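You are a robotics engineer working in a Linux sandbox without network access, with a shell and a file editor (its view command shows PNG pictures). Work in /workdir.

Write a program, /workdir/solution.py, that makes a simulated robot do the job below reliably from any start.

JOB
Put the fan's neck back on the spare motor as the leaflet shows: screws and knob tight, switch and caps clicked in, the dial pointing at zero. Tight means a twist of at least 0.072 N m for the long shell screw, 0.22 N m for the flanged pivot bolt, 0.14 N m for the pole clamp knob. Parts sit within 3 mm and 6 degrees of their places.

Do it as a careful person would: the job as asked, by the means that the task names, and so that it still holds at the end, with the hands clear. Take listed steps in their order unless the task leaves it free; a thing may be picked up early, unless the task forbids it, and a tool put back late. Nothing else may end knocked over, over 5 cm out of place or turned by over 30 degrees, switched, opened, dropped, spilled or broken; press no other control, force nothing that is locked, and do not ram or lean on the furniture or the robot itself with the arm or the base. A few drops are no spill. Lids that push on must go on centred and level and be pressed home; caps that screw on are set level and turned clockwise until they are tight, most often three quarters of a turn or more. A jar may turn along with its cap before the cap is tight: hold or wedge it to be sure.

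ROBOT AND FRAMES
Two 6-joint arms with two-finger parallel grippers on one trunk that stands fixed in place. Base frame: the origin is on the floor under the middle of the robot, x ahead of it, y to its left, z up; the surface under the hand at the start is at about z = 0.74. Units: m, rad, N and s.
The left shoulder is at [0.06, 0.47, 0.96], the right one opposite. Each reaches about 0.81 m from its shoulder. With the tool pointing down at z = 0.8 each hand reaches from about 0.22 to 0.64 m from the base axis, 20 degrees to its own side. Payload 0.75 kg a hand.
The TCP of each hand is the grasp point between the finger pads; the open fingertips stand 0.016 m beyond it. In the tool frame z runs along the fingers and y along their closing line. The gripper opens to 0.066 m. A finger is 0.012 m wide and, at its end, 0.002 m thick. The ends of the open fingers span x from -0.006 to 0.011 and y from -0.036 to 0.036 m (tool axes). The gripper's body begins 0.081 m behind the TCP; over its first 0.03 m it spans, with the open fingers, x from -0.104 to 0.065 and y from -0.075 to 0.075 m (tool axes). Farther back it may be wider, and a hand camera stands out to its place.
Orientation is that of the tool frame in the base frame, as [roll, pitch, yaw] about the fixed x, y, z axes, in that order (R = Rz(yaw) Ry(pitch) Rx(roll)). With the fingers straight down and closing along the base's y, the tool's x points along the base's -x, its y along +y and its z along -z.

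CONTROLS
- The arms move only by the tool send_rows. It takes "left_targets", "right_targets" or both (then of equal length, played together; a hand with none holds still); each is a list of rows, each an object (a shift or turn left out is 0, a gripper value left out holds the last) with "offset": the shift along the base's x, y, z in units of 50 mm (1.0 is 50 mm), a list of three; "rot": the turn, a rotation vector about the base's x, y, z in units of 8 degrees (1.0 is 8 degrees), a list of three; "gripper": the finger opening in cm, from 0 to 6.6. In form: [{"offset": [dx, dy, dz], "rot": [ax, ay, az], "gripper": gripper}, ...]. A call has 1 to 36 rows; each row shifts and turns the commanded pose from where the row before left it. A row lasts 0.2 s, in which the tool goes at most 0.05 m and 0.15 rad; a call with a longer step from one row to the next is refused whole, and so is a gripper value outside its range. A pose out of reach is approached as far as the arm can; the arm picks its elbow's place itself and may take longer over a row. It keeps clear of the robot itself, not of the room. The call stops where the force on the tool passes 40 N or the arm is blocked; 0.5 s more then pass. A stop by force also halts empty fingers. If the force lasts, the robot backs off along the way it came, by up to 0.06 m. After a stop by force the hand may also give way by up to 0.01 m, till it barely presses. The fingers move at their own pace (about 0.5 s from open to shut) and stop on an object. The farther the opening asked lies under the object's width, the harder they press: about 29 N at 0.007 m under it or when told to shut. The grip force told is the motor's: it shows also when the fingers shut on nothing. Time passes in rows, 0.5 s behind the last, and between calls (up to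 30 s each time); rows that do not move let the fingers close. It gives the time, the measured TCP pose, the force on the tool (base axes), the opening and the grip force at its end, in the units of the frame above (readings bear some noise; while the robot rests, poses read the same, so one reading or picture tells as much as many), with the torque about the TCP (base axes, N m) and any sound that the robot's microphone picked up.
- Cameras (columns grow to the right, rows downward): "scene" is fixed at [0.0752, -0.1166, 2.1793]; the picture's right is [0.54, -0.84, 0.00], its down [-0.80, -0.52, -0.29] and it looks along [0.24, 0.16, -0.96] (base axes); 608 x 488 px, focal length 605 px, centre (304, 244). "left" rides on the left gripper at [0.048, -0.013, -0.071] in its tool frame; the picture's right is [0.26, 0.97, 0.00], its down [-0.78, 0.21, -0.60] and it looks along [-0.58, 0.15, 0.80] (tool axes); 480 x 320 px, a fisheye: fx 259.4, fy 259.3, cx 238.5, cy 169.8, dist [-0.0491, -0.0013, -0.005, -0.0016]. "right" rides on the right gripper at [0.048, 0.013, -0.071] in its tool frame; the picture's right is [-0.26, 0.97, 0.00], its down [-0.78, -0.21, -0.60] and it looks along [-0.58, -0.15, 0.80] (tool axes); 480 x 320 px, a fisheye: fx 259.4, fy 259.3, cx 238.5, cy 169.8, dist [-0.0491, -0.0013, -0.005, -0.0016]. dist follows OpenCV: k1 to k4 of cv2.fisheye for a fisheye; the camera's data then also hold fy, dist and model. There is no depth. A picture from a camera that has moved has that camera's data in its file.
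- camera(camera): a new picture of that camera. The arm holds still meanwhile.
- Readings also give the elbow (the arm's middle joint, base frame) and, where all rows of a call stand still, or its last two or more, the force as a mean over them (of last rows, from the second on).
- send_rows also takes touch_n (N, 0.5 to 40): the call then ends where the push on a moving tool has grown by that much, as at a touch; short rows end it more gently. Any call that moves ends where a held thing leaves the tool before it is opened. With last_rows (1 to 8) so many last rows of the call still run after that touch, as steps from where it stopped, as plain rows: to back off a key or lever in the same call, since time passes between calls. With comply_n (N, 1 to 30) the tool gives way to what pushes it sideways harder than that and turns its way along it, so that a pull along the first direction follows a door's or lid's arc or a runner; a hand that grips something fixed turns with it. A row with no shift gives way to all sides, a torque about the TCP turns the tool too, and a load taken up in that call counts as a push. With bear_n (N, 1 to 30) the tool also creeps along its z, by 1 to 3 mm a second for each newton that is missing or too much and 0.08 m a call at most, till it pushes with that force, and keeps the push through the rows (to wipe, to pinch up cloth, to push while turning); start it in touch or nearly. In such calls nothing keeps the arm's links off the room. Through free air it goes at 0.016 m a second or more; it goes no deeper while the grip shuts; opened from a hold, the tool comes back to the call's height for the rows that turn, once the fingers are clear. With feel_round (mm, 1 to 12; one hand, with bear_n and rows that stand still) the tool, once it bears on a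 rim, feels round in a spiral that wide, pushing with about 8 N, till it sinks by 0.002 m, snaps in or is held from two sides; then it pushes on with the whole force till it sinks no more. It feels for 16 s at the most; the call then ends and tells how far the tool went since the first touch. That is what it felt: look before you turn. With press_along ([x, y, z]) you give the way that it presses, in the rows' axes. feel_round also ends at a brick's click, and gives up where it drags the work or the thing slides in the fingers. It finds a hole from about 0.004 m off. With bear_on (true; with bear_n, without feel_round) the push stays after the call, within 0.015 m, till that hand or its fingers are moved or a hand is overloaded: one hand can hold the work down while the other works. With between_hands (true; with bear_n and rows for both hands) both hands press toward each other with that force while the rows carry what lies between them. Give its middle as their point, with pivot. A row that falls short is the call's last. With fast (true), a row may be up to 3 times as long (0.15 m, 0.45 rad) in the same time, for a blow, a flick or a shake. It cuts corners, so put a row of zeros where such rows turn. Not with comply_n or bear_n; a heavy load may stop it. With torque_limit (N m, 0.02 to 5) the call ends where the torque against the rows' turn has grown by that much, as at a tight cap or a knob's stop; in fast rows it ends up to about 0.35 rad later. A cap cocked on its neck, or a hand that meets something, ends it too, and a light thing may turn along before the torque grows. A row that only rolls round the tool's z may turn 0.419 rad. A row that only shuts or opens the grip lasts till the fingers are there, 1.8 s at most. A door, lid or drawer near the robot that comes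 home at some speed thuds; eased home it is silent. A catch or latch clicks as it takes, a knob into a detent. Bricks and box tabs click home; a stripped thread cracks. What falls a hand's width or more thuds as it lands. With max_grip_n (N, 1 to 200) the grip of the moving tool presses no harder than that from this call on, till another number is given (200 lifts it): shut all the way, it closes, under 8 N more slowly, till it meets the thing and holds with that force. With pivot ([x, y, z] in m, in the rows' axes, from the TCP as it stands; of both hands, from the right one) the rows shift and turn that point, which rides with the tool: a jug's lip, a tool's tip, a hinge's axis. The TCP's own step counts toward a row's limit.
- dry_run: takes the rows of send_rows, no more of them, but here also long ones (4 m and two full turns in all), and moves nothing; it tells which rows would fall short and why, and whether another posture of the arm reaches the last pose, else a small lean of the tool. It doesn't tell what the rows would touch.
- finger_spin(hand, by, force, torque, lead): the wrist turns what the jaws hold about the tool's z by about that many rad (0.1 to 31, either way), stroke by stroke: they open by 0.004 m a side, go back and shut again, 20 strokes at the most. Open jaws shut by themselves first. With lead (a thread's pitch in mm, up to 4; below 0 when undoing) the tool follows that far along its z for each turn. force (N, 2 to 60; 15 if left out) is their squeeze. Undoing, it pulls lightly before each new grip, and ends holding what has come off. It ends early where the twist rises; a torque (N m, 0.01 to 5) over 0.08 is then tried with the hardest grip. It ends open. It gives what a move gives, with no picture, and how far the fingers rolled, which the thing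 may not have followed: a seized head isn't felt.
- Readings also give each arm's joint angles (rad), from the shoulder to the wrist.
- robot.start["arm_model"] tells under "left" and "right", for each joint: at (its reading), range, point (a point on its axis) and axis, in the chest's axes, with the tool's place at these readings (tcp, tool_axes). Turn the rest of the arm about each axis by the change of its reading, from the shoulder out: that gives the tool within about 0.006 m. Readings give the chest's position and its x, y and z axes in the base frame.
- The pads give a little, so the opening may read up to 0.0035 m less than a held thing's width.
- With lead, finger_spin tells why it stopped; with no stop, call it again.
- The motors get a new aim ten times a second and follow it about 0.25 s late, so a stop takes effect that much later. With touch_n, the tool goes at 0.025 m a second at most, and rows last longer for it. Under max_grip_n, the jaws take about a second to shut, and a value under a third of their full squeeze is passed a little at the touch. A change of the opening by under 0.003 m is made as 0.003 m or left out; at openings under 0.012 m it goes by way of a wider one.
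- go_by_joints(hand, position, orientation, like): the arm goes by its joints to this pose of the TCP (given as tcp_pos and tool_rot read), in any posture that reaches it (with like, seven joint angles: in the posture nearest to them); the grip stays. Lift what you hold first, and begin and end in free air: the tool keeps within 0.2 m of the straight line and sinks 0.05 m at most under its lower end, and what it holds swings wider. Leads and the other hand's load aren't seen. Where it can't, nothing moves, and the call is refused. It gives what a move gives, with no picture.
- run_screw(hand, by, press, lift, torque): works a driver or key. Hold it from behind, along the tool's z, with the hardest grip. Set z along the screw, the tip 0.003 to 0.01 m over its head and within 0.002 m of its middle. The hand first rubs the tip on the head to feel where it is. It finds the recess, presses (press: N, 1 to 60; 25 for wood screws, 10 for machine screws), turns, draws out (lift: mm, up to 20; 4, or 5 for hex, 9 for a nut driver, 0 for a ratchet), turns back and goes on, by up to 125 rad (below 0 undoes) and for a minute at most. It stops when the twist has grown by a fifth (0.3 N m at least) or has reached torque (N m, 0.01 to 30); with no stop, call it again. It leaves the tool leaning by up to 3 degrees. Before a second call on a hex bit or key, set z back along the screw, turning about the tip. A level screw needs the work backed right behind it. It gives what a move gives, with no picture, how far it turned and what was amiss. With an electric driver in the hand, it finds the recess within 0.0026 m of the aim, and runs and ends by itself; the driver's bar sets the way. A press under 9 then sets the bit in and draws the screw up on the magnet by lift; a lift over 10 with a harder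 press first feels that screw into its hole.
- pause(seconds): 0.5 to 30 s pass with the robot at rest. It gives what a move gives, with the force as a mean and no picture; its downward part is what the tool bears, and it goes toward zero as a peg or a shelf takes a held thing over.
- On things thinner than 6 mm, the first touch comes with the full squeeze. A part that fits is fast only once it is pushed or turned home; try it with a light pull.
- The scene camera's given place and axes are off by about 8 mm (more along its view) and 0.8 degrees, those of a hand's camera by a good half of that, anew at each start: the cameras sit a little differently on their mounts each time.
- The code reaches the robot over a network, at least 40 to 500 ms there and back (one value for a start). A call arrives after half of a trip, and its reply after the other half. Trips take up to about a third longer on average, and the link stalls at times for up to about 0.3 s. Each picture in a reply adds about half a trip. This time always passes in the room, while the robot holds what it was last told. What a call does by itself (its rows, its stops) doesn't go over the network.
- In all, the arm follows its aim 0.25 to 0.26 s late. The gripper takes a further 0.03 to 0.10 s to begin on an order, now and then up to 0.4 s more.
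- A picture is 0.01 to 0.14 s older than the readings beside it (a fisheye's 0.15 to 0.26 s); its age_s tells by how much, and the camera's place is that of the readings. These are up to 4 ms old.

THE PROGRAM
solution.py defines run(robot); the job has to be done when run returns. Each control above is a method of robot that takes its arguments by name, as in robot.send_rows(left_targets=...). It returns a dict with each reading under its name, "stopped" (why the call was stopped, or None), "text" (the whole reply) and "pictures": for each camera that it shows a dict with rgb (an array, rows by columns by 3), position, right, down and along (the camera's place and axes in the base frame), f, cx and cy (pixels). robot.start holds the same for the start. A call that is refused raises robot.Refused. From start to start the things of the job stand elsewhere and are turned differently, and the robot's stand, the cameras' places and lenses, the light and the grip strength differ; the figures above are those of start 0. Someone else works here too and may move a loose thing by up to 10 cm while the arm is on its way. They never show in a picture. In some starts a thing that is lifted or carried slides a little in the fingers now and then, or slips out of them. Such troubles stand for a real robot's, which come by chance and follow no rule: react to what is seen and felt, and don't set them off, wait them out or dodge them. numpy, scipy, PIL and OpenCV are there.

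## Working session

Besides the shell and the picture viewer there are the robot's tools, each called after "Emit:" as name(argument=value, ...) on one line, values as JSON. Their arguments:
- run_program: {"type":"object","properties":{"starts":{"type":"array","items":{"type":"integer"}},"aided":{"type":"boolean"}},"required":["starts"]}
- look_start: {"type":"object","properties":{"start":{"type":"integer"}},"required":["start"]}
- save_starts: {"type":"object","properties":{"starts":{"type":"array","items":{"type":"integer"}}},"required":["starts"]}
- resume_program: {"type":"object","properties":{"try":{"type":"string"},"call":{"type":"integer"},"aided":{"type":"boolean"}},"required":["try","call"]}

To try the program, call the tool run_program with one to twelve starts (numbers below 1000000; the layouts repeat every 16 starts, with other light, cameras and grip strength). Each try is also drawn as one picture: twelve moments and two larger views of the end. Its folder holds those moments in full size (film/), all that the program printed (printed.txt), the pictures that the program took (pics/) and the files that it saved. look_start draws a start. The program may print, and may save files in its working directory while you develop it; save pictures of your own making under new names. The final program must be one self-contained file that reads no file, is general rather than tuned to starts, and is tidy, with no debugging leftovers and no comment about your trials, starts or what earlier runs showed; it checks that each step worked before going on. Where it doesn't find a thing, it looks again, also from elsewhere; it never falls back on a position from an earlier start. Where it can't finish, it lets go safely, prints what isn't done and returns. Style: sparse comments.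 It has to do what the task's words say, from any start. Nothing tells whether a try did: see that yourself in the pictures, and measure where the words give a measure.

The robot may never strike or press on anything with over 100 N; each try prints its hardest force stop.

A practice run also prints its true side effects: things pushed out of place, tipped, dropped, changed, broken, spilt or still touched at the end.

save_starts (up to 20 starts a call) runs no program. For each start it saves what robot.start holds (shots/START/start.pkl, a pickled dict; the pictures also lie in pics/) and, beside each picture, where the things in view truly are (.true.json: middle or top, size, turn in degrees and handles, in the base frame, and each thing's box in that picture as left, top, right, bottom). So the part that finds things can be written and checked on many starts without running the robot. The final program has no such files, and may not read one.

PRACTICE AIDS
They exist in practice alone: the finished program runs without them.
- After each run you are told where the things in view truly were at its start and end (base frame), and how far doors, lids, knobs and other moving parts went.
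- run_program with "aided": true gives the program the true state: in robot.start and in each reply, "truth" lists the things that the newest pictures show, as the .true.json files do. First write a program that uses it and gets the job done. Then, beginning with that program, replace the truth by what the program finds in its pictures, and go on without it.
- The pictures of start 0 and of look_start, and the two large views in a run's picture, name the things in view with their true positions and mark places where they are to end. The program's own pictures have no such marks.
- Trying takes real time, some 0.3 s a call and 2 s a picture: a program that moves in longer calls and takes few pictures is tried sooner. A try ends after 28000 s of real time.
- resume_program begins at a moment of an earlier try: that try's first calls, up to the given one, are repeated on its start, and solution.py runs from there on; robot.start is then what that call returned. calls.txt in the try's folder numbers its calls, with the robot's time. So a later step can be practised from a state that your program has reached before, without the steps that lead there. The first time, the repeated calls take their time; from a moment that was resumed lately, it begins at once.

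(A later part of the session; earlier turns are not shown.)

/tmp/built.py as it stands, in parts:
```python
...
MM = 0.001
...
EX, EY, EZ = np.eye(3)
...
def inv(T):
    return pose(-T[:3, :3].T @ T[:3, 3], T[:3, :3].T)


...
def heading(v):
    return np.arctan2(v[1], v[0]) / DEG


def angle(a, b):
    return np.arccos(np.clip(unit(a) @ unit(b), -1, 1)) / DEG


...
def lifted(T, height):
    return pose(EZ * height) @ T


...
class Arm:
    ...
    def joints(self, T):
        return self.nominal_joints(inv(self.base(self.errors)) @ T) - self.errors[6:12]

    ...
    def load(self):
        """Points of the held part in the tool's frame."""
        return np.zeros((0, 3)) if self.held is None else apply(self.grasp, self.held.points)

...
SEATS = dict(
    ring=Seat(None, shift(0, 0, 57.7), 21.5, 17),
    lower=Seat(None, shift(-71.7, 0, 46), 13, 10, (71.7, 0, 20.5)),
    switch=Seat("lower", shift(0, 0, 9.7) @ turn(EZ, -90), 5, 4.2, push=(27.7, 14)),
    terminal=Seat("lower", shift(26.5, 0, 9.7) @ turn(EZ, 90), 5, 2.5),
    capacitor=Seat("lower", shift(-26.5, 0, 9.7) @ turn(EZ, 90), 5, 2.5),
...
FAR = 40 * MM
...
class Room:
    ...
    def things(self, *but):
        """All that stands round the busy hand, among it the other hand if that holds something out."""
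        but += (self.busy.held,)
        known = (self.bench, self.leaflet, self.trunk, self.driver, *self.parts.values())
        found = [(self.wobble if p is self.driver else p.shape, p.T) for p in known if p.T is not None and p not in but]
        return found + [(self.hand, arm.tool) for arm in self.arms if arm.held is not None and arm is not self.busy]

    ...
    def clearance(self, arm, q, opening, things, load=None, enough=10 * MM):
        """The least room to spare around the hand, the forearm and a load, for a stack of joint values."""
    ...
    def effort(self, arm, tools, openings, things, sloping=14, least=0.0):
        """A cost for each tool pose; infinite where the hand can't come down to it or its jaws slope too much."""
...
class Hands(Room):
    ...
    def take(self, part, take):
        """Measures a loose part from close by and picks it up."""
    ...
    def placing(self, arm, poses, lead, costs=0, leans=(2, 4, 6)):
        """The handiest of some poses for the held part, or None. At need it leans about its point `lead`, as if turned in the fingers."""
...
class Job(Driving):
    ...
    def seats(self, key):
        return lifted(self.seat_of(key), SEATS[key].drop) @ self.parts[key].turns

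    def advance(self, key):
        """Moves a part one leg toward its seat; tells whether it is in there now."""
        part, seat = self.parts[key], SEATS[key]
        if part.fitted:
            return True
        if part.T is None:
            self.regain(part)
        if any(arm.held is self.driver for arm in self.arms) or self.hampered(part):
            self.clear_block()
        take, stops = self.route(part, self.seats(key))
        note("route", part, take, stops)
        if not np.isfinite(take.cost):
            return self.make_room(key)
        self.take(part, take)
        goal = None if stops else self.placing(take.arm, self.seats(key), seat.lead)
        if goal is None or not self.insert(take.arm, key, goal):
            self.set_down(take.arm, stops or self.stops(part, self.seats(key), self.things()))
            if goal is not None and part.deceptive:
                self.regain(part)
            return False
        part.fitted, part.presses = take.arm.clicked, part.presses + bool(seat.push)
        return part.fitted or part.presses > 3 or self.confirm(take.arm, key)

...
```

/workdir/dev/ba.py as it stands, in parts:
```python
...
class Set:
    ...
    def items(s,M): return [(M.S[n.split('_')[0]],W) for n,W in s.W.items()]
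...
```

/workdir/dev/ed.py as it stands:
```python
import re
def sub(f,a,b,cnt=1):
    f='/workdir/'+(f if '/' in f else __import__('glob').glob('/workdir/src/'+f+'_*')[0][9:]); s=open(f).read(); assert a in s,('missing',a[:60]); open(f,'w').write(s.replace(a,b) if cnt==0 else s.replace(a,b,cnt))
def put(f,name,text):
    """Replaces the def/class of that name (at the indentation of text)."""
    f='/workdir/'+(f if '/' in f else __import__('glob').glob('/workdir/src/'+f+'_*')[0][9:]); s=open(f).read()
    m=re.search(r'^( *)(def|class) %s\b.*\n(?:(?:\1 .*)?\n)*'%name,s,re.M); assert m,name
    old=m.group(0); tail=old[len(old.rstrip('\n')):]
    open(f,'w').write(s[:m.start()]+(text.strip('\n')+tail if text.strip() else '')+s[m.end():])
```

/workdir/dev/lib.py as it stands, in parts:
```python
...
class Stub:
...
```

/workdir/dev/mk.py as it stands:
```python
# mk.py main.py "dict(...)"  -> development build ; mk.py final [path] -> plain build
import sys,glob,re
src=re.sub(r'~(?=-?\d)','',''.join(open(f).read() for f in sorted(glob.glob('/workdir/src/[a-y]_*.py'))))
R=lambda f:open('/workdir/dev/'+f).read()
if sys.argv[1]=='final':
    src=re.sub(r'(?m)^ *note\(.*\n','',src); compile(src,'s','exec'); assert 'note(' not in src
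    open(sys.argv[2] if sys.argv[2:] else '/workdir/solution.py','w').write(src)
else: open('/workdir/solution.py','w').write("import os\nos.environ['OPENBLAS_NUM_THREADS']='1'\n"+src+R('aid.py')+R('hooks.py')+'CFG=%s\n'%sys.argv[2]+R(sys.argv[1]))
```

```bash
cd /workdir/dev; export OMP_NUM_THREADS=1 OPENBLAS_NUM_THREADS=1; cat > /tmp/e.py <<'E'
from ed import *
sub('j','''    def advance(self, key):
''','''    def crowding(self, arm, key):
        """A cost for each way to feed a part onto the pivot, by how near the hand comes to the neck, which swings off its saddle at a touch."""
        neck = [(part.shape, part.T) for part in (self.parts["upper"], self.parts["switch"]) if part.fitted and not SEATS[key].base]
        return (1 - self.clearance(arm, arm.joints(self.seats(key) @ inv(arm.grasp)), arm.width + 4 * MM, neck, enough=FAR / 2) / (FAR / 2)) ** 2

    def advance(self, key):
''')
sub('j','self.placing(take.arm, self.seats(key), seat.lead)','self.placing(take.arm, self.seats(key), seat.lead, self.crowding(take.arm, key))')
E
PYTHONPATH=.:$PYTHONPATH python /tmp/e.py; cat > q8.py <<'E'
from lib import *
key=sys.argv[1]; st=dict(bolt='turn_bolt',washer='bolt',cap='knob')[key]
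for run in sys.argv[2:]:
    d='/workdir/runs/'+run
    try: S=pickle.load(open(d+'/state_%s.pkl'%st,'rb'))
    except Exception: continue
    job=Job(Stub(S['start'])); job.bench.T=S['bench']
    for k,v in S['parts'].items(): job.parts[k].T,job.parts[k].sure,job.parts[k].fitted=v
    job.leaflet.T=S['leaflet']; job.driver.T=S['driver']
    for a,x in zip(job.arms,S['arms']): a.__dict__.update(x)
    arm=job.busy=job.arms[0]; arm.held=job.parts[key]; arm.width=arm.span
    poses=job.seats(key); tools=poses@inv(arm.grasp)
    c=job.effort(arm,lifted(tools,1*MM),arm.width+4*MM,job.things(),35); q=arm.joints(tools); sp=job.clearance(arm,q,arm.width,job.things(),enough=20*MM); cr=job.crowding(arm,key)
    f=lambda i:'h%.0f q5 %.1f c%.2f room %.0f neck %.0f'%(heading(tools[i,:3,2]),q[i,5],c[i],sp[i]*1e3,20*(1-cr[i]**.5))
    print(run,'tilt %.0f xz %.2f'%(angle(tools[0,:3,2],-EZ),tools[0,2,0]),f(c.argmin()),' -> ',f((c+cr).argmin()) if (c+cr).argmin()!=c.argmin() else '=')
E
for k in bolt washer cap; do echo $k; python q8.py $k $(cd ../runs; ls -d 052_* 051_*); done
```

```text
bolt
051_start503 tilt 39 xz 0.63 h77 q5 1.0 c1.55 room 6 neck 6  ->  =
051_start504 tilt 39 xz 0.64 h75 q5 0.9 c1.56 room 7 neck 5  ->  =
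051_start507 tilt 38 xz -0.62 h-75 q5 1.7 c1.52 room 7 neck 6  ->  =
051_start508 tilt 59 xz 0.85 h-78 q5 -1.0 c3.56 room 4 neck 2  ->  h-93 q5 -1.1 c3.88 room 2 neck 9
051_start509 tilt 14 xz -0.24 h-13 q5 -0.7 cinf room -5 neck 4  ->  =
051_start510 tilt 54 xz 0.81 h-75 q5 -1.1 c3.20 room 3 neck 1  ->  h-90 q5 -1.1 c3.23 room 3 neck 9
051_start511 tilt 39 xz -0.63 h-76 q5 1.6 c1.58 room 8 neck 7  ->  =
051_start512 tilt 39 xz 0.63 h-75 q5 -1.7 c1.61 room 6 neck 5  ->  h-90 q5 -1.6 c1.85 room 3 neck 10
051_start515 tilt 38 xz -0.61 h-78 q5 1.7 c1.55 room 6 neck 7  ->  =
052_start517 tilt 30 xz -0.50 h-1 q5 -1.1 c0.93 room 6 neck 8  ->  h-91 q5 1.4 c0.96 room 3 neck 11
052_start518 tilt 37 xz -0.61 h-75 q5 1.9 c1.48 room 7 neck 7  ->  =
052_start519 tilt 26 xz 0.44 h76 q5 1.1 c0.69 room 7 neck 7  ->  h91 q5 0.9 c0.73 room 4 neck 11
052_start524 tilt 39 xz 0.63 h-77 q5 -1.5 c1.59 room 4 neck 5  ->  =
052_start527 tilt 41 xz -0.65 h4 q5 -1.7 c1.77 room 2 neck 4  ->  h-86 q5 1.8 c1.86 room 5 neck 10
052_start529 tilt 34 xz 0.55 h-75 q5 -1.9 c1.22 room 8 neck 7  ->  h-90 q5 -1.7 c1.32 room 4 neck 11
052_start530 tilt 32 xz -0.53 h-74 q5 1.5 c1.06 room 8 neck 7  ->  h-89 q5 1.7 c1.08 room 4 neck 11
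052_start531 tilt 39 xz 0.64 h75 q5 0.8 c1.54 room 6 neck 5  ->  h90 q5 0.7 c1.74 room 3 neck 9
052_start533 tilt 38 xz -0.62 h4 q5 -1.4 c1.55 room 3 neck 5  ->  h-86 q5 1.7 c1.73 room 4 neck 9
052_start535 tilt 27 xz 0.45 h76 q5 1.1 c0.75 room 7 neck 6  ->  h-89 q5 -1.5 c0.90 room 3 neck 10
052_start547 tilt 38 xz 0.62 h75 q5 0.8 c1.46 room 6 neck 5  ->  h90 q5 0.6 c1.65 room 3 neck 9
washer
051_start501 tilt 0 xz -0.00 h25 q5 -0.3 c0.32 room 1 neck 16  ->  h40 q5 -0.6 c0.33 room 1 neck 20
051_start503 tilt 8 xz -0.14 h-12 q5 -0.2 c0.39 room 0 neck 13  ->  h3 q5 -0.5 c0.40 room 0 neck 18
051_start504 tilt 0 xz 0.00 h87 q5 -0.3 c0.24 room 1 neck 13  ->  h102 q5 -0.6 c0.24 room 1 neck 16
051_start507 tilt 1 xz 0.00 h88 q5 -0.2 c0.38 room 0 neck 13  ->  h103 q5 -0.4 c0.39 room 0 neck 17
051_start508 tilt 8 xz -0.14 h-26 q5 -0.0 c0.38 room 0 neck 6  ->  h4 q5 -0.6 c0.39 room 0 neck 17
051_start509 tilt 14 xz -0.24 h-28 q5 -0.4 c0.72 room 1 neck 3  ->  =
051_start510 tilt 0 xz -0.00 h-64 q5 -0.4 c0.44 room 0 neck 13  ->  h-49 q5 -0.7 c0.45 room 0 neck 17
051_start511 tilt 6 xz -0.10 h-17 q5 -0.5 c0.17 room 2 neck 12  ->  h-2 q5 -0.8 c0.18 room 2 neck 17
051_start512 tilt 14 xz -0.25 h-30 q5 -0.2 c0.53 room 0 neck 3  ->  h-0 q5 -0.9 c0.54 room 0 neck 14
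051_start515 tilt 1 xz -0.01 h41 q5 -0.3 c0.18 room 1 neck 13  ->  h56 q5 -0.5 c0.19 room 1 neck 18
052_start517 tilt 1 xz -0.01 h50 q5 -0.4 c0.57 room -0 neck 13  ->  h65 q5 -0.6 c0.58 room -0 neck 18
052_start518 tilt 1 xz -0.01 h26 q5 -0.2 c0.24 room 1 neck 12  ->  h41 q5 -0.5 c0.24 room 1 neck 17
052_start519 tilt 8 xz -0.14 h-10 q5 -0.2 c0.47 room -0 neck 10  ->  h5 q5 -0.5 c0.48 room -0 neck 16
052_start524 tilt 7 xz -0.12 h-28 q5 -0.0 c0.49 room -0 neck 3  ->  h2 q5 -0.6 c0.50 room -0 neck 13
052_start527 tilt 7 xz -0.13 h-28 q5 -0.2 c0.44 room 0 neck 4  ->  h2 q5 -0.8 c0.45 room 0 neck 15
052_start529 tilt 15 xz -0.25 h-31 q5 -0.2 c0.49 room 1 neck 2  ->  h-1 q5 -0.8 c0.49 room 1 neck 12
052_start530 tilt 1 xz 0.02 h166 q5 -0.5 c0.13 room 2 neck 19  ->  =
052_start531 tilt 0 xz 0.00 h117 q5 -0.3 c0.15 room 2 neck 13  ->  h132 q5 -0.5 c0.16 room 2 neck 17
052_start533 tilt 1 xz -0.01 h14 q5 -0.3 c0.32 room 1 neck 13  ->  h29 q5 -0.6 c0.34 room 1 neck 17
052_start535 tilt 7 xz -0.13 h-8 q5 -0.2 c0.25 room 1 neck 12  ->  h7 q5 -0.5 c0.25 room 1 neck 18
052_start547 tilt 1 xz -0.02 h-7 q5 -0.3 c0.20 room 1 neck 13  ->  h8 q5 -0.5 c0.21 room 1 neck 18
cap
051_start503 tilt 8 xz -0.13 h-17 q5 -0.2 c0.07 room 2 neck 15  ->  h-2 q5 -0.5 c0.08 room 2 neck 19
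051_start504 tilt 1 xz -0.01 h46 q5 -0.6 c0.02 room 2 neck 20  ->  =
051_start507 tilt 1 xz 0.01 h125 q5 -0.4 c0.01 room 2 neck 20  ->  =
051_start508 tilt 0 xz 0.01 h123 q5 -0.3 c0.05 room 2 neck 13  ->  h138 q5 -0.5 c0.06 room 2 neck 19
051_start509 tilt 15 xz 0.25 h-19 q5 2.4 c0.67 room 2 neck 7  ->  =
051_start510 tilt 7 xz -0.13 h-2 q5 -0.7 c0.14 room 1 neck 17  ->  =
051_start511 tilt 23 xz -0.38 h-0 q5 -1.1 c0.57 room 2 neck 13  ->  =
051_start512 tilt 8 xz -0.14 h-13 q5 -0.5 c0.10 room 2 neck 15  ->  h2 q5 -0.8 c0.12 room 2 neck 20
051_start515 tilt 15 xz -0.27 h-11 q5 -0.4 c0.27 room 2 neck 10  ->  h4 q5 -0.8 c0.28 room 2 neck 17
052_start517 tilt 23 xz -0.39 h1 q5 -0.9 c0.64 room 2 neck 12  ->  =
052_start518 tilt 1 xz -0.01 h49 q5 -0.4 c0.01 room 2 neck 20  ->  =
052_start519 tilt 7 xz -0.13 h-12 q5 -0.2 c0.08 room 2 neck 14  ->  h3 q5 -0.5 c0.08 room 2 neck 20
052_start524 tilt 0 xz 0.00 h154 q5 -0.3 c0.02 room 3 neck 11  ->  h169 q5 -0.5 c0.02 room 3 neck 17
052_start529 tilt 8 xz -0.13 h-16 q5 -0.4 c0.14 room 2 neck 11  ->  h-1 q5 -0.7 c0.15 room 2 neck 17
052_start530 tilt 1 xz -0.01 h56 q5 -0.5 c0.02 room 2 neck 19  ->  =
052_start531 tilt 15 xz -0.26 h-15 q5 -0.4 c0.44 room 1 neck 7  ->  h0 q5 -0.7 c0.44 room 1 neck 14
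052_start533 tilt 22 xz -0.38 h1 q5 -0.9 c0.79 room 0 neck 10  ->  =
052_start535 tilt 8 xz -0.14 h-11 q5 -0.2 c0.10 room 2 neck 13  ->  h4 q5 -0.5 c0.11 room 2 neck 18
052_start547 tilt 15 xz -0.26 h-13 q5 -0.4 c0.25 room 3 neck 9  ->  h2 q5 -0.7 c0.25 room 3 neck 16
```

```bash
cd /workdir/dev; export OMP_NUM_THREADS=1 OPENBLAS_NUM_THREADS=1; cat > /tmp/e.py <<'E'
from ed import *
put('j','crowding','''
    def crowding(self, arm, key):
        """A cost for each way to feed a part onto the pivot, by how near the hand comes to the neck, which swings off its saddle at a touch."""
        neck = [(part.shape, part.T) for part in (self.parts["upper"], self.parts["switch"]) if part.fitted and not SEATS[key].base]
        spare = self.clearance(arm, arm.joints(self.seats(key) @ inv(arm.grasp)), arm.width + 4 * MM, neck)
        return 2 * (1 - spare / (10 * MM)) ** 2
''')
E
PYTHONPATH=.:$PYTHONPATH python /tmp/e.py; sed -i 's/20\*(1-cr\[i\]\*\*.5)/10*(1-(cr[i]\/2)**.5)/' q8.py; for k in bolt washer; do echo $k; python q8.py $k $(cd ../runs; ls -d 052_* 051_*) | grep -v "  =$"; done; python mk.py final; python unused.py ../solution.py; awk 'length>150' ../solution.py; python smoke.py 2>&1 | tail -8
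```

```text
bolt
051_start503 tilt 39 xz 0.63 h77 q5 1.0 c1.55 room 6 neck 6  ->  h-88 q5 -1.2 c1.80 room 3 neck 10
051_start504 tilt 39 xz 0.64 h75 q5 0.9 c1.56 room 7 neck 5  ->  h-90 q5 -1.3 c1.82 room 3 neck 9
051_start508 tilt 59 xz 0.85 h-78 q5 -1.0 c3.56 room 4 neck 2  ->  h-93 q5 -1.1 c3.88 room 2 neck 9
051_start510 tilt 54 xz 0.81 h-75 q5 -1.1 c3.20 room 3 neck 1  ->  h-90 q5 -1.1 c3.23 room 3 neck 9
051_start512 tilt 39 xz 0.63 h-75 q5 -1.7 c1.61 room 6 neck 5  ->  h-90 q5 -1.6 c1.85 room 3 neck 10
052_start517 tilt 30 xz -0.50 h-1 q5 -1.1 c0.93 room 6 neck 8  ->  h-91 q5 1.4 c0.96 room 3 neck 10
052_start519 tilt 26 xz 0.44 h76 q5 1.1 c0.69 room 7 neck 7  ->  h91 q5 0.9 c0.73 room 4 neck 10
052_start524 tilt 39 xz 0.63 h-77 q5 -1.5 c1.59 room 4 neck 5  ->  h-92 q5 -1.4 c2.05 room -0 neck 9
052_start527 tilt 41 xz -0.65 h4 q5 -1.7 c1.77 room 2 neck 4  ->  h-86 q5 1.8 c1.86 room 5 neck 10
052_start529 tilt 34 xz 0.55 h-75 q5 -1.9 c1.22 room 8 neck 7  ->  h-90 q5 -1.7 c1.32 room 4 neck 10
052_start530 tilt 32 xz -0.53 h-74 q5 1.5 c1.06 room 8 neck 7  ->  h-89 q5 1.7 c1.08 room 4 neck 10
052_start531 tilt 39 xz 0.64 h75 q5 0.8 c1.54 room 6 neck 5  ->  h90 q5 0.7 c1.74 room 3 neck 9
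052_start533 tilt 38 xz -0.62 h4 q5 -1.4 c1.55 room 3 neck 5  ->  h-86 q5 1.7 c1.73 room 4 neck 9
052_start535 tilt 27 xz 0.45 h76 q5 1.1 c0.75 room 7 neck 6  ->  h-89 q5 -1.5 c0.90 room 3 neck 10
052_start547 tilt 38 xz 0.62 h75 q5 0.8 c1.46 room 6 neck 5  ->  h90 q5 0.6 c1.65 room 3 neck 9
washer
051_start508 tilt 8 xz -0.14 h-26 q5 -0.0 c0.38 room 0 neck 6  ->  h-11 q5 -0.3 c0.38 room 0 neck 10
051_start509 tilt 14 xz -0.24 h-28 q5 -0.4 c0.72 room 1 neck 3  ->  h-13 q5 -0.7 c1.05 room 1 neck 6
051_start512 tilt 14 xz -0.25 h-30 q5 -0.2 c0.53 room 0 neck 3  ->  h-0 q5 -0.9 c0.54 room 0 neck 10
052_start524 tilt 7 xz -0.12 h-28 q5 -0.0 c0.49 room -0 neck 3  ->  h2 q5 -0.6 c0.50 room -0 neck 10
052_start527 tilt 7 xz -0.13 h-28 q5 -0.2 c0.44 room 0 neck 4  ->  h2 q5 -0.8 c0.45 room 0 neck 10
052_start529 tilt 15 xz -0.25 h-31 q5 -0.2 c0.49 room 1 neck 2  ->  h-1 q5 -0.8 c0.49 room 1 neck 10
local edges {'eye'}
unused __add__
attrs set()
never passed visible apart
never passed settle tries
never passed trim within
never passed showing count
never passed viewpoints count
never passed move_aside obstacles
2715 lines; longest 148
True 141
True 70
Trouble the right shell screw doesn't get tight 276
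True 25
False 21
Trouble the pivot bolt doesn't get tight 509
None 27
Trouble the clamp knob doesn't get tight 365
```

```bash
cd /workdir/dev; export OMP_NUM_THREADS=1 OPENBLAS_NUM_THREADS=1; sed -i 's|return 2 \* (1 - spare / (10 \* MM)) \*\* 2|return (1 - spare / (10 * MM)) ** 2|' ../src/j_job.py; python q8.py bolt 052_start527 052_start533 052_start524; python mk.py final; rm -rf ../src_054; cp -r ../src ../src_054; df -h /workdir | tail -1
```

```text
052_start527 tilt 41 xz -0.65 h4 q5 -1.7 c1.77 room 2 neck 6  ->  h-86 q5 1.8 c1.86 room 5 neck 10
052_start533 tilt 38 xz -0.62 h4 q5 -1.4 c1.55 room 3 neck 6  ->  h-86 q5 1.7 c1.73 room 4 neck 9
052_start524 tilt 39 xz 0.63 h-77 q5 -1.5 c1.59 room 4 neck 6  ->  =
/dev/vda        252G   19G   63G  23% /
```

Emit:
run_program(starts=[607,610,611,613,615,620,621])

```text
start 607: the program ran to its end; ended at 1862 s after 1402 calls; force stops 0; side effects: none; picture: runs/054_start607/film.png
truly, at the start (base frame, m): toothed tilt ring middle [0.386, -0.28, 0.744], turned -112.0 degrees; lower neck shell middle [0.445, 0.368, 0.757], turned -53.0 degrees; black capacitor middle [0.381, 0.058, 0.755], turned 163.0 degrees; orange terminal block middle [0.383, -0.026, 0.752], turned 95.0 degrees; black pole sleeve middle [0.26, 0.284, 0.756], turned -175.0 degrees; upper neck shell middle [0.329, 0.558, 0.758], turned 104.0 degrees; red fibre washer middle [0.307, -0.085, 0.742], turned -62.0 degrees; rotary speed switch middle [0.451, 0.046, 0.754], turned -146.0 degrees; long shell screw middle [0.505, 0.008, 0.766], turned -90.0 degrees; flanged pivot bolt middle [0.542, -0.093, 0.747], turned 16.0 degrees; grey pivot cap middle [0.367, -0.108, 0.747], turned 79.0 degrees; pointer dial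 middle [0.428, -0.107, 0.751], turned -122.0 degrees; rubber cord bush middle [0.29, 0.117, 0.749], turned -1.0 degrees; pole clamp knob middle [0.531, -0.16, 0.753], turned 46.0 degrees; yellow cross screwdriver middle [0.469, -0.175, 0.848], turned 83.0 degrees
truly, at the end (base frame, m): toothed tilt ring middle [0.46, 0.18, 0.802], turned -7.0 degrees; lower neck shell middle [0.38, 0.18, 0.803], turned -90.0 degrees; upper neck shell middle [0.359, 0.179, 0.834], turned -90.0 degrees; long shell screw middle [0.388, 0.215, 0.827], turned -103.0 degrees; grey pivot cap middle [0.46, 0.18, 0.823], turned 139.0 degrees; pointer dial middle [0.389, 0.18, 0.858], turned -90.0 degrees; rubber cord bush middle [0.418, 0.18, 0.856], turned 17.0 degrees; pole clamp knob middle [0.309, 0.179, 0.85], turned 0.0 degrees; new propeller middle [0.318, -0.566, 0.757], turned -40.0 degrees; black guard pin middle [0.342, -0.76, 0.876], turned -90.0 degrees; yellow cross screwdriver middle [0.469, -0.176, 0.848], turned 74.0 degrees; cracked propeller middle [0.409, -0.879, 0.874], turned -70.0 degrees; small rear guard middle [0.415, -0.87, 0.855], turned -90.0 degrees; small guard nut middle [0.405, -0.87, 0.842], turned -90.0 degrees
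The neck is on the motor.

start 610: the program ran to its end; ended at 2197 s after 1606 calls; force stops 0; side effects: none; picture: runs/054_start610/film.png
truly, at the start (base frame, m): toothed tilt ring middle [0.543, 0.132, 0.744], turned -62.0 degrees; lower neck shell middle [0.484, 0.416, 0.757], turned -75.0 degrees; black capacitor middle [0.344, -0.026, 0.755], turned -145.0 degrees; orange terminal block middle [0.395, -0.008, 0.752], turned 124.0 degrees; black pole sleeve middle [0.338, 0.413, 0.756], turned 9.0 degrees; upper neck shell middle [0.416, 0.599, 0.758], turned 66.0 degrees; red fibre washer middle [0.347, 0.028, 0.742], turned -106.0 degrees; rotary speed switch middle [0.462, 0.123, 0.754], turned -151.0 degrees; flanged pivot bolt middle [0.506, 0.143, 0.747], turned 95.0 degrees; grey pivot cap middle [0.447, -0.218, 0.747], turned -52.0 degrees; pointer dial middle [0.474, -0.053, 0.751], turned -175.0 degrees; rubber cord bush middle [0.27, 0.154, 0.749], turned -150.0 degrees; pole clamp knob middle [0.604, -0.101, 0.753], turned -80.0 degrees; yellow cross screwdriver middle [0.519, -0.125, 0.848], turned 83.0 degrees
truly, at the end (base frame, m): toothed tilt ring middle [0.509, 0.23, 0.802], turned 29.0 degrees; lower neck shell middle [0.429, 0.23, 0.803], turned -90.0 degrees; upper neck shell middle [0.409, 0.23, 0.834], turned -91.0 degrees; long shell screw middle [0.438, 0.265, 0.827], turned -89.0 degrees; grey pivot cap middle [0.51, 0.23, 0.823], turned 23.0 degrees; pointer dial middle [0.438, 0.23, 0.858], turned -91.0 degrees; rubber cord bush middle [0.467, 0.229, 0.856], turned -120.0 degrees; pole clamp knob middle [0.358, 0.231, 0.85], turned -89.0 degrees; new propeller middle [0.368, -0.516, 0.757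], turned -40.0 degrees; cracked propeller middle [0.459, -0.829, 0.874], turned -70.0 degrees; small rear guard middle [0.465, -0.82, 0.855], turned -90.0 degrees; yellow cross screwdriver middle [0.522, -0.124, 0.848], turned 118.0 degrees
The neck is on the motor.

start 611: the program ran to its end; ended at 1838 s after 1336 calls; force stops 0; side effects: none; picture: runs/054_start611/film.png
truly, at the start (base frame, m): toothed tilt ring middle [0.46, -0.199, 0.744], turned -86.0 degrees; lower neck shell middle [0.344, 0.428, 0.757], turned 116.0 degrees; black capacitor middle [0.279, 0.221, 0.755], turned -24.0 degrees; orange terminal block middle [0.409, 0.213, 0.752], turned -40.0 degrees; black pole sleeve middle [0.391, 0.043, 0.756], turned -176.0 degrees; upper neck shell middle [0.313, 0.626, 0.758], turned 71.0 degrees; red fibre washer middle [0.23, 0.034, 0.742], turned -117.0 degrees; rotary speed switch middle [0.426, 0.125, 0.754], turned 141.0 degrees; long shell screw middle [0.505, 0.108, 0.766], turned -90.0 degrees; long shell screw middle [0.505, 0.08, 0.766], turned -90.0 degrees; flanged pivot bolt middle [0.525, -0.015, 0.747], turned -140.0 degrees; grey pivot cap middle [0.384, -0.057, 0.747], turned -66.0 degrees; pointer dial middle [0.46, 0.033, 0.751], turned -77.0 degrees; rubber cord bush middle [0.297, 0.071, 0.749], turned 103.0 degrees; pole clamp knob middle [0.587, 0.036, 0.753], turned -15.0 degrees; yellow cross screwdriver middle [0.469, -0.075, 0.848], turned 83.0 degrees
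truly, at the end (base frame, m): toothed tilt ring middle [0.46, 0.279, 0.802], turned 3.0 degrees; lower neck shell middle [0.379, 0.279, 0.803], turned -90.0 degrees; black pole sleeve middle [0.313, 0.279, 0.816], turned -90.0 degrees; upper neck shell middle [0.359, 0.279, 0.834], turned -90.0 degrees; long shell screw middle [0.388, 0.244, 0.827], turned -107.0 degrees; grey pivot cap middle [0.46, 0.28, 0.823], turned -6.0 degrees; pointer dial middle [0.388, 0.279, 0.858], turned -92.0 degrees; rubber cord bush middle [0.417, 0.279, 0.856], turned 138.0 degrees; pole clamp knob middle [0.308, 0.28, 0.85], turned -43.0 degrees; new propeller middle [0.318, -0.466, 0.757], turned -40.0 degrees; cracked propeller middle [0.408, -0.779, 0.874], turned -70.0 degrees; small rear guard middle [0.415, -0.77, 0.855], turned -90.0 degrees; leaflet middle [0.613, 0.643, 0.873], turned -92.0 degrees; black guard pin middle [0.532, -0.77, 0.876], turned -90.0 degrees
The neck is on the motor.

start 613: the program ran to its end; ended at 2126 s after 1566 calls; force stops 0; side effects: none; picture: runs/054_start613/film.png
truly, at the start (base frame, m): toothed tilt ring middle [0.304, -0.081, 0.744], turned 172.0 degrees; lower neck shell middle [0.396, 0.304, 0.757], turned -92.0 degrees; black capacitor middle [0.427, -0.305, 0.755], turned 100.0 degrees; orange terminal block middle [0.515, 0.048, 0.752], turned 177.0 degrees; black pole sleeve middle [0.31, 0.212, 0.756], turned 105.0 degrees; upper neck shell middle [0.43, 0.453, 0.758], turned 58.0 degrees; red fibre washer middle [0.322, -0.14, 0.747], turned -113.0 degrees; rotary speed switch middle [0.474, -0.046, 0.754], turned 62.0 degrees; flanged pivot bolt middle [0.376, 0.124, 0.757], turned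 -104.0 degrees; grey pivot cap middle [0.399, -0.1, 0.747], turned -168.0 degrees; pointer dial middle [0.435, -0.234, 0.751], turned -80.0 degrees; rubber cord bush middle [0.483, -0.139, 0.749], turned -112.0 degrees; pole clamp knob middle [0.632, -0.196, 0.753], turned 147.0 degrees; yellow cross screwdriver middle [0.519, -0.225, 0.848], turned 83.0 degrees
truly, at the end (base frame, m): toothed tilt ring middle [0.509, 0.13, 0.802], turned -126.0 degrees; lower neck shell middle [0.429, 0.13, 0.803], turned -90.0 degrees; upper neck shell middle [0.409, 0.13, 0.834], turned -90.0 degrees; long shell screw middle [0.438, 0.165, 0.827], turned -146.0 degrees; grey pivot cap middle [0.51, 0.13, 0.823], turned -107.0 degrees; pointer dial middle [0.438, 0.13, 0.858], turned -90.0 degrees; rubber cord bush middle [0.467, 0.129, 0.856], turned -48.0 degrees; pole clamp knob middle [0.358, 0.13, 0.85], turned 134.0 degrees; new propeller middle [0.368, -0.616, 0.757], turned -40.0 degrees; yellow cross screwdriver middle [0.521, -0.226, 0.848], turned 98.0 degrees; black guard pin middle [0.392, -0.81, 0.876], turned -90.0 degrees
The neck is on the motor.

start 615: the program ran to its end; ended at 1919 s after 1405 calls; force stops 0; side effects: none; picture: runs/054_start615/film.png
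truly, at the start (base frame, m): toothed tilt ring middle [0.298, 0.03, 0.744], turned -64.0 degrees; lower neck shell middle [0.412, 0.389, 0.757], turned 90.0 degrees; black capacitor middle [0.454, -0.03, 0.755], turned -50.0 degrees; orange terminal block middle [0.441, 0.087, 0.752], turned 76.0 degrees; black pole sleeve middle [0.396, 0.021, 0.756], turned 86.0 degrees; upper neck shell middle [0.439, 0.626, 0.758], turned -145.0 degrees; red fibre washer middle [0.271, -0.096, 0.742], turned -62.0 degrees; rotary speed switch middle [0.518, 0.112, 0.754], turned 90.0 degrees; flanged pivot bolt middle [0.408, 0.101, 0.755], turned -7.0 degrees; grey pivot cap middle [0.361, -0.043, 0.747], turned -80.0 degrees; pointer dial middle [0.458, -0.167, 0.751], turned 1.0 degrees; rubber cord bush middle [0.289, 0.131, 0.749], turned -165.0 degrees; pole clamp knob middle [0.644, -0.033, 0.753], turned 115.0 degrees; yellow cross screwdriver middle [0.519, -0.125, 0.848], turned 83.0 degrees
truly, at the end (base frame, m): toothed tilt ring middle [0.51, 0.23, 0.802], turned -3.0 degrees; lower neck shell middle [0.429, 0.229, 0.803], turned -90.0 degrees; upper neck shell middle [0.409, 0.228, 0.834], turned -90.0 degrees; long shell screw middle [0.438, 0.264, 0.827], turned -88.0 degrees; grey pivot cap middle [0.51, 0.23, 0.823], turned -33.0 degrees; pointer dial middle [0.438, 0.229, 0.858], turned -90.0 degrees; rubber cord bush middle [0.467, 0.228, 0.856], turned -137.0 degrees; pole clamp knob middle [0.358, 0.228, 0.85], turned -176.0 degrees; new propeller middle [0.368, -0.516, 0.757], turned -40.0 degrees; black guard pin middle [0.391, -0.71, 0.876], turned -90.0 degrees; cracked propeller middle [0.458, -0.829, 0.874], turned -70.0 degrees; small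 rear guard middle [0.465, -0.82, 0.855], turned -90.0 degrees; small guard nut middle [0.455, -0.82, 0.842], turned -90.0 degrees; yellow cross screwdriver middle [0.522, -0.125, 0.848], turned 114.0 degrees
The neck is on the motor.

start 620: the program ran to its end; ended at 1735 s after 711 calls; force stops 0; side effects: none; picture: runs/054_start620/film.png
truly, at the start (base frame, m): toothed tilt ring middle [0.296, -0.024, 0.744], turned 44.0 degrees; lower neck shell middle [0.416, 0.333, 0.757], turned -118.0 degrees; black capacitor middle [0.49, -0.031, 0.755], turned -98.0 degrees; orange terminal block middle [0.303, 0.2, 0.752], turned 54.0 degrees; black pole sleeve middle [0.628, 0.032, 0.756], turned -171.0 degrees; upper neck shell middle [0.361, 0.579, 0.758], turned -83.0 degrees; red fibre washer middle [0.38, -0.013, 0.742], turned -93.0 degrees; rotary speed switch middle [0.498, 0.118, 0.754], turned 153.0 degrees; long shell screw middle [0.555, 0.008, 0.766], turned -90.0 degrees; flanged pivot bolt middle [0.321, 0.035, 0.749], turned -100.0 degrees; grey pivot cap middle [0.442, -0.158, 0.747], turned -41.0 degrees; pointer dial middle [0.404, -0.072, 0.751], turned -119.0 degrees; rubber cord bush middle [0.403, -0.266, 0.749], turned -106.0 degrees; pole clamp knob middle [0.638, -0.11, 0.753], turned -64.0 degrees; yellow cross screwdriver middle [0.519, -0.175, 0.848], turned 83.0 degrees
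truly, at the end (base frame, m): toothed tilt ring middle [0.511, 0.18, 0.802], turned 104.0 degrees; lower neck shell middle [0.416, 0.333, 0.757], turned -118.0 degrees; black capacitor middle [0.49, -0.031, 0.755], turned -98.0 degrees; orange terminal block middle [0.303, 0.2, 0.752], turned 54.0 degrees; black pole sleeve middle [0.765, 0.133, 0.756], turned 42.0 degrees; upper neck shell middle [0.361, 0.579, 0.758], turned -83.0 degrees; red fibre washer middle [0.38, -0.013, 0.742], turned -93.0 degrees; rotary speed switch middle [0.498, 0.118, 0.754], turned 153.0 degrees; long shell screw middle [0.555, 0.008, 0.766], turned -90.0 degrees; long shell screw middle [0.555, -0.02, 0.766], turned -90.0 degrees; flanged pivot bolt middle [0.321, 0.035, 0.749], turned -100.0 degrees; grey pivot cap middle [0.442, -0.158, 0.747], turned -41.0 degrees; pointer dial middle [0.404, -0.072, 0.751], turned -119.0 degrees; rubber cord bush middle [0.403, -0.266, 0.749], turned -106.0 degrees; pole clamp knob middle [0.638, -0.11, 0.753], turned -64.0 degrees; new propeller middle [0.368, -0.566, 0.757], turned -40.0 degrees
Stopped: there is no way to take the pole sleeve. Not done: lower shell, switch, terminal block, capacitor, pole sleeve, upper shell, left shell screw, right shell screw, washer, pivot bolt, cord bush, pivot cap, clamp knob, dial.

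start 621: the program ran to its end; ended at 2288 s after 1401 calls; force stops 0; side effects: none; picture: runs/054_start621/film.png
truly, at the start (base frame, m): toothed tilt ring middle [0.695, -0.307, 0.744], turned -5.0 degrees; lower neck shell middle [0.494, 0.167, 0.757], turned -82.0 degrees; black capacitor middle [0.384, -0.395, 0.755], turned 152.0 degrees; orange terminal block middle [0.328, 0.12, 0.752], turned 139.0 degrees; black pole sleeve middle [0.663, -0.205, 0.756], turned -48.0 degrees; upper neck shell middle [0.404, 0.382, 0.758], turned 144.0 degrees; red fibre washer middle [0.334, -0.329, 0.742], turned -103.0 degrees; rotary speed switch middle [0.484, -0.085, 0.754], turned -2.0 degrees; flanged pivot bolt middle [0.66, -0.267, 0.747], turned -81.0 degrees; grey pivot cap middle [0.385, -0.244, 0.747], turned 70.0 degrees; pointer dial middle [0.5, -0.264, 0.751], turned 38.0 degrees; rubber cord bush middle [0.521, -0.136, 0.749], turned 126.0 degrees; pole clamp knob middle [0.482, -0.19, 0.753], turned 154.0 degrees; yellow cross screwdriver middle [0.519, -0.325, 0.848], turned 83.0 degrees
truly, at the end (base frame, m): toothed tilt ring middle [0.51, 0.031, 0.802], turned -20.0 degrees; lower neck shell middle [0.429, 0.029, 0.803], turned -90.0 degrees; upper neck shell middle [0.409, 0.029, 0.834], turned -90.0 degrees; rotary speed switch middle [0.438, 0.029, 0.827], turned -90.0 degrees; long shell screw middle [0.438, -0.006, 0.827], turned -99.0 degrees; grey pivot cap middle [0.51, 0.03, 0.823], turned -21.0 degrees; pointer dial middle [0.438, 0.029, 0.858], turned -89.0 degrees; rubber cord bush middle [0.467, 0.029, 0.856], turned 171.0 degrees; pole clamp knob middle [0.358, 0.028, 0.85], turned 164.0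 degrees; yellow cross screwdriver middle [0.519, -0.326, 0.848], turned 73.0 degrees; new propeller middle [0.368, -0.716, 0.757], turned -40.0 degrees
The neck is on the motor.
```

```bash
cd /workdir; ls runs/054_start620; head -3 runs/054_start620/calls.txt; grep camera runs/054_start620/calls.txt | awk '{printf "%s:%s ",$1,$2}' | cut -c1-1500; cat dev/g7.py | head -30; cat dev/x7.py
```

```text
calls.txt
film
film.png
pics
printed.txt
solution.py
1 2.1 s go_by_joints
2 4.0 s go_by_joints
3 6.5 s send_rows
5:7.4 8:11.6 11:15.8 14:24.3 19:37.3 22:41.5 25:45.7 28:54.1 31:60.3 34:65.1 37:68.0 40:71.3 43:74.0 47:86.9 52:98.6 55:104.8 58:108.2 61:111.7 64:116.4 67:123.0 71:135.7 74:139.5 78:178.2 83:188.9 88:203.1 96:210.9 99:215.7 122:238.2 125:251.0 140:272.2 144:285.2 149:297.2 155:315.5 161:330.2 165:343.7 168:353.0 171:356.6 176:371.6 181:389.1 184:391.9 187:395.3 190:409.2 194:420.1 197:423.7 202:436.6 205:441.0 209:450.6 212:463.6 217:476.0 220:489.4 223:495.2 226:500.0 232:516.9 235:530.2 240:544.8 243:550.4 246:556.9 249:569.9 252:575.2 255:579.3 258:585.8 261:593.2 264:595.9 267:601.2 271:610.8 276:619.9 279:624.3 282:629.0 286:639.5 289:645.9 292:649.1 297:690.0 300:693.8 303:709.0 306:715.2 309:718.3 312:723.3 315:728.1 320:739.7 325:763.3 328:768.9 331:773.2 335:782.7 338:786.7 341:793.3 347:814.4 352:828.0 355:830.3 361:844.4 367:859.4 371:871.8 375:887.3 378:889.8 383:903.6 386:910.3 391:923.8 394:928.7 397:940.2 401:951.1 404:954.1 407:958.2 412:970.0 416:984.0 421:1003.4 424:1006.0 427:1018.0 430:1022.2 433:1027.6 439:1044.2 445:1069.0 448:1072.0 451:1077.4 455:1091.8 458:1106.5 461:1109.7 464:1113.1 467:1117.7 470:1123.6 473:1127.3 476:1134.8 479:1140.0 484:1145.8 487:1149.9 490:1153.0 493:1157.6 496:1163.4 499:1170.9 502:1205.0 507:1215.1 510:1220.0 513:1223.4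 516:1231.4 519:1236.5 522:1252.2 525:1255.5 529:1266.1 532:1268.6 537:1282.5 541:1294.1 548:1318.0 553:1331.4 556:1334.3 559:1338.8 562:1342.1 567:1354.5 570:1362.0 575:1375.2 578:1380.6 581:1398.4 584:1401.
import sys,glob,re
for d in sorted(glob.glob('/workdir/runs/%s_start*'%sys.argv[1])):
    out=[d.split('start')[-1]]; step=''
    for l in open(d+'/log.txt'):
        m=re.search(r'STEP (\w+)',l)
        if m:
            step=m[1]
            if re.match('drive|turn_knob',step): out.append('| '+step[-6:])
        m=re.search(r'stroke q5 (\S+) w (\S+) Fz (\S+) (\S+) tw (\S+) (?:\[.*\]|None) (\S+) (.*)',l)
        if m and re.match('drive|turn_knob',step) and m[7].startswith('0 ') and len(m[7].split())>3: v=list(map(int,m[7].split())); out.append('%d/%d(%d)@%s'%(max(v[:-1]),v[-1],len(v)-2,m[6].split('.')[0]))
    print(*out)
# x7.py RUN... : locate all parts afresh from the survey's pictures
import lib
from lib import *
for run in sys.argv[1:]:
    d='/workdir/runs/'+run; key='ring' if os.path.exists(d+'/state_ring.pkl') else 'end'
    job,P=world(run,key); n=pickle.load(open(f'{d}/state_{key}.pkl','rb'))['n']; P=[p for k,p in P.items() if k<=n][:int(os.environ.get('N',22))]
    for p in P: p.arm.place(p)
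    for k,p in job.parts.items():
        if k not in SCREW_HOLES: p.T=None
    if job.leaflet.T is None: job.leaflet.T=job.bench.T@shift(140,340); job.find_leaflet(P)
    W={}
    def note(w,*a):
        if w=='found':
            for worth,p,fit,views in a[0]: W.setdefault(p.name,[]).append((worth,apply(fit.T,p.shape.middle)))
    lib.note=note; t0=time.process_time(); low,high,cells=job.patch(apply(job.bench.T,[-0.08,-0.15,0]),.75); job.locate(P,low,high); job.s=int(run.split('start')[1]); out=[]
    for k,p in job.parts.items():
        if k in SCREW_HOLES: continue
        if p.T is None: out.append(k+' MISSING'); continue
        e,t=truth_err(job,dict(truth=job.truth),k,p.T)
        best=max(w for w,m in W[p.name] if norm(m-apply(p.T,p.shape.middle))<.02); ghost=max([w for w,m in W[p.name] if norm(m-apply(p.T,p.shape.middle))>.02]+[0])
        if norm(e)>3 or k=='bolt': out.append('%s err %.0f worth %.2f next %.2f'%(k,norm(e),best,ghost))
    print(run,'cpu %.0f'%(time.process_time()-t0),*out,sep='; ',flush=True)
```

View /workdir/runs/054_start620/film.png

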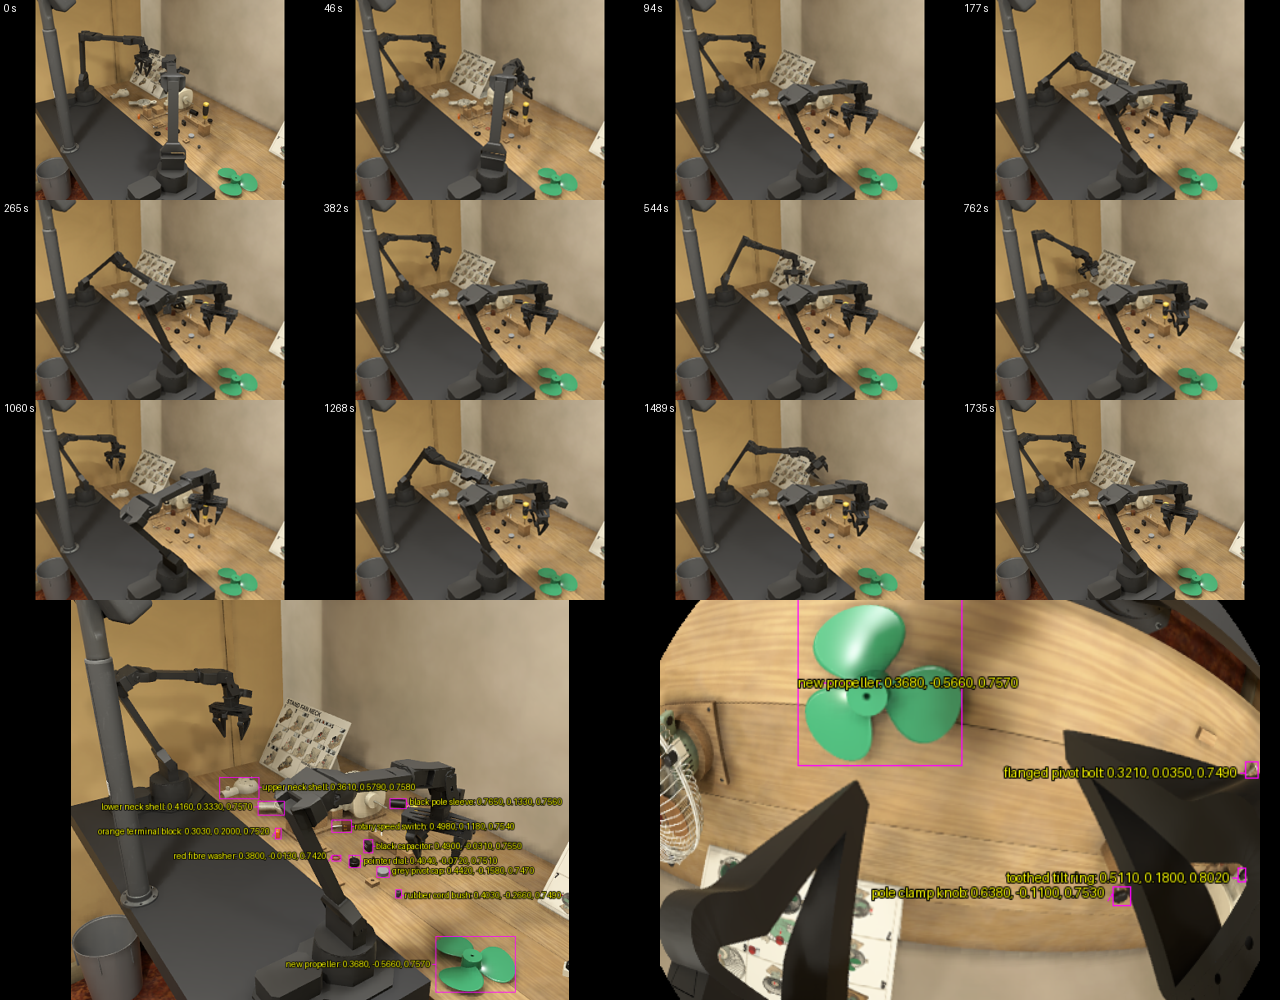

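Emit:
save_starts(starts=[620])

```text
shots/620: start.pkl, pics/000_scene.true.json, pics/000_right.true.json, pics/000_left.true.json
```

```bash
cd /workdir; sed -n 120,150p runs/054_start620/calls.txt | tr '\n' ';'; python3 - <<'E'
import cv2,glob,numpy as np
fs=[f for n in (122,125,140,144,149,155) for f in glob.glob('runs/054_start620/pics/%03d_*.png'%n)]
ims=[]
for f in fs:
    im=cv2.imread(f)[::-1,::-1].copy(); cv2.putText(im,f.split('/')[-1],(5,20),0,0.6,(0,255,0),2); ims.append(im)
cv2.imwrite('/tmp/a.png',np.vstack([np.hstack(ims[:3]),np.hstack(ims[3:6])]))
E
```

```text
120 236.8 s send_rows;121 238.2 s send_rows;122 238.2 s camera;123 250.1 s send_rows;124 250.9 s go_by_joints;125 251.0 s camera;126 253.1 s send_rows;127 254.2 s send_rows;128 255.0 s go_by_joints;129 255.8 s go_by_joints;130 256.7 s go_by_joints;131 257.4 s go_by_joints;132 258.2 s go_by_joints;133 259.0 s go_by_joints;134 260.2 s send_rows;135 261.2 s send_rows;136 264.9 s send_rows;137 266.9 s send_rows;138 271.3 s send_rows;139 272.1 s go_by_joints;140 272.2 s camera;141 280.1 s send_rows;142 284.4 s send_rows;143 285.2 s go_by_joints;144 285.2 s camera;145 289.7 s send_rows;146 290.5 s go_by_joints;147 296.3 s send_rows;148 297.1 s go_by_joints;149 297.2 s camera;150 309.4 s send_rows;Traceback (most recent call last):
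  File "<stdin>", line 6, in <module>
    return _nx.concatenate(arrs, 1, dtype=dtype, casting=casting)
           ~~~~~~~~~~~~~~~^^^^^^^^^^^^^^^^^^^^^^^^^^^^^^^^^^^^^^^
ValueError: need at least one array to concatenate
```

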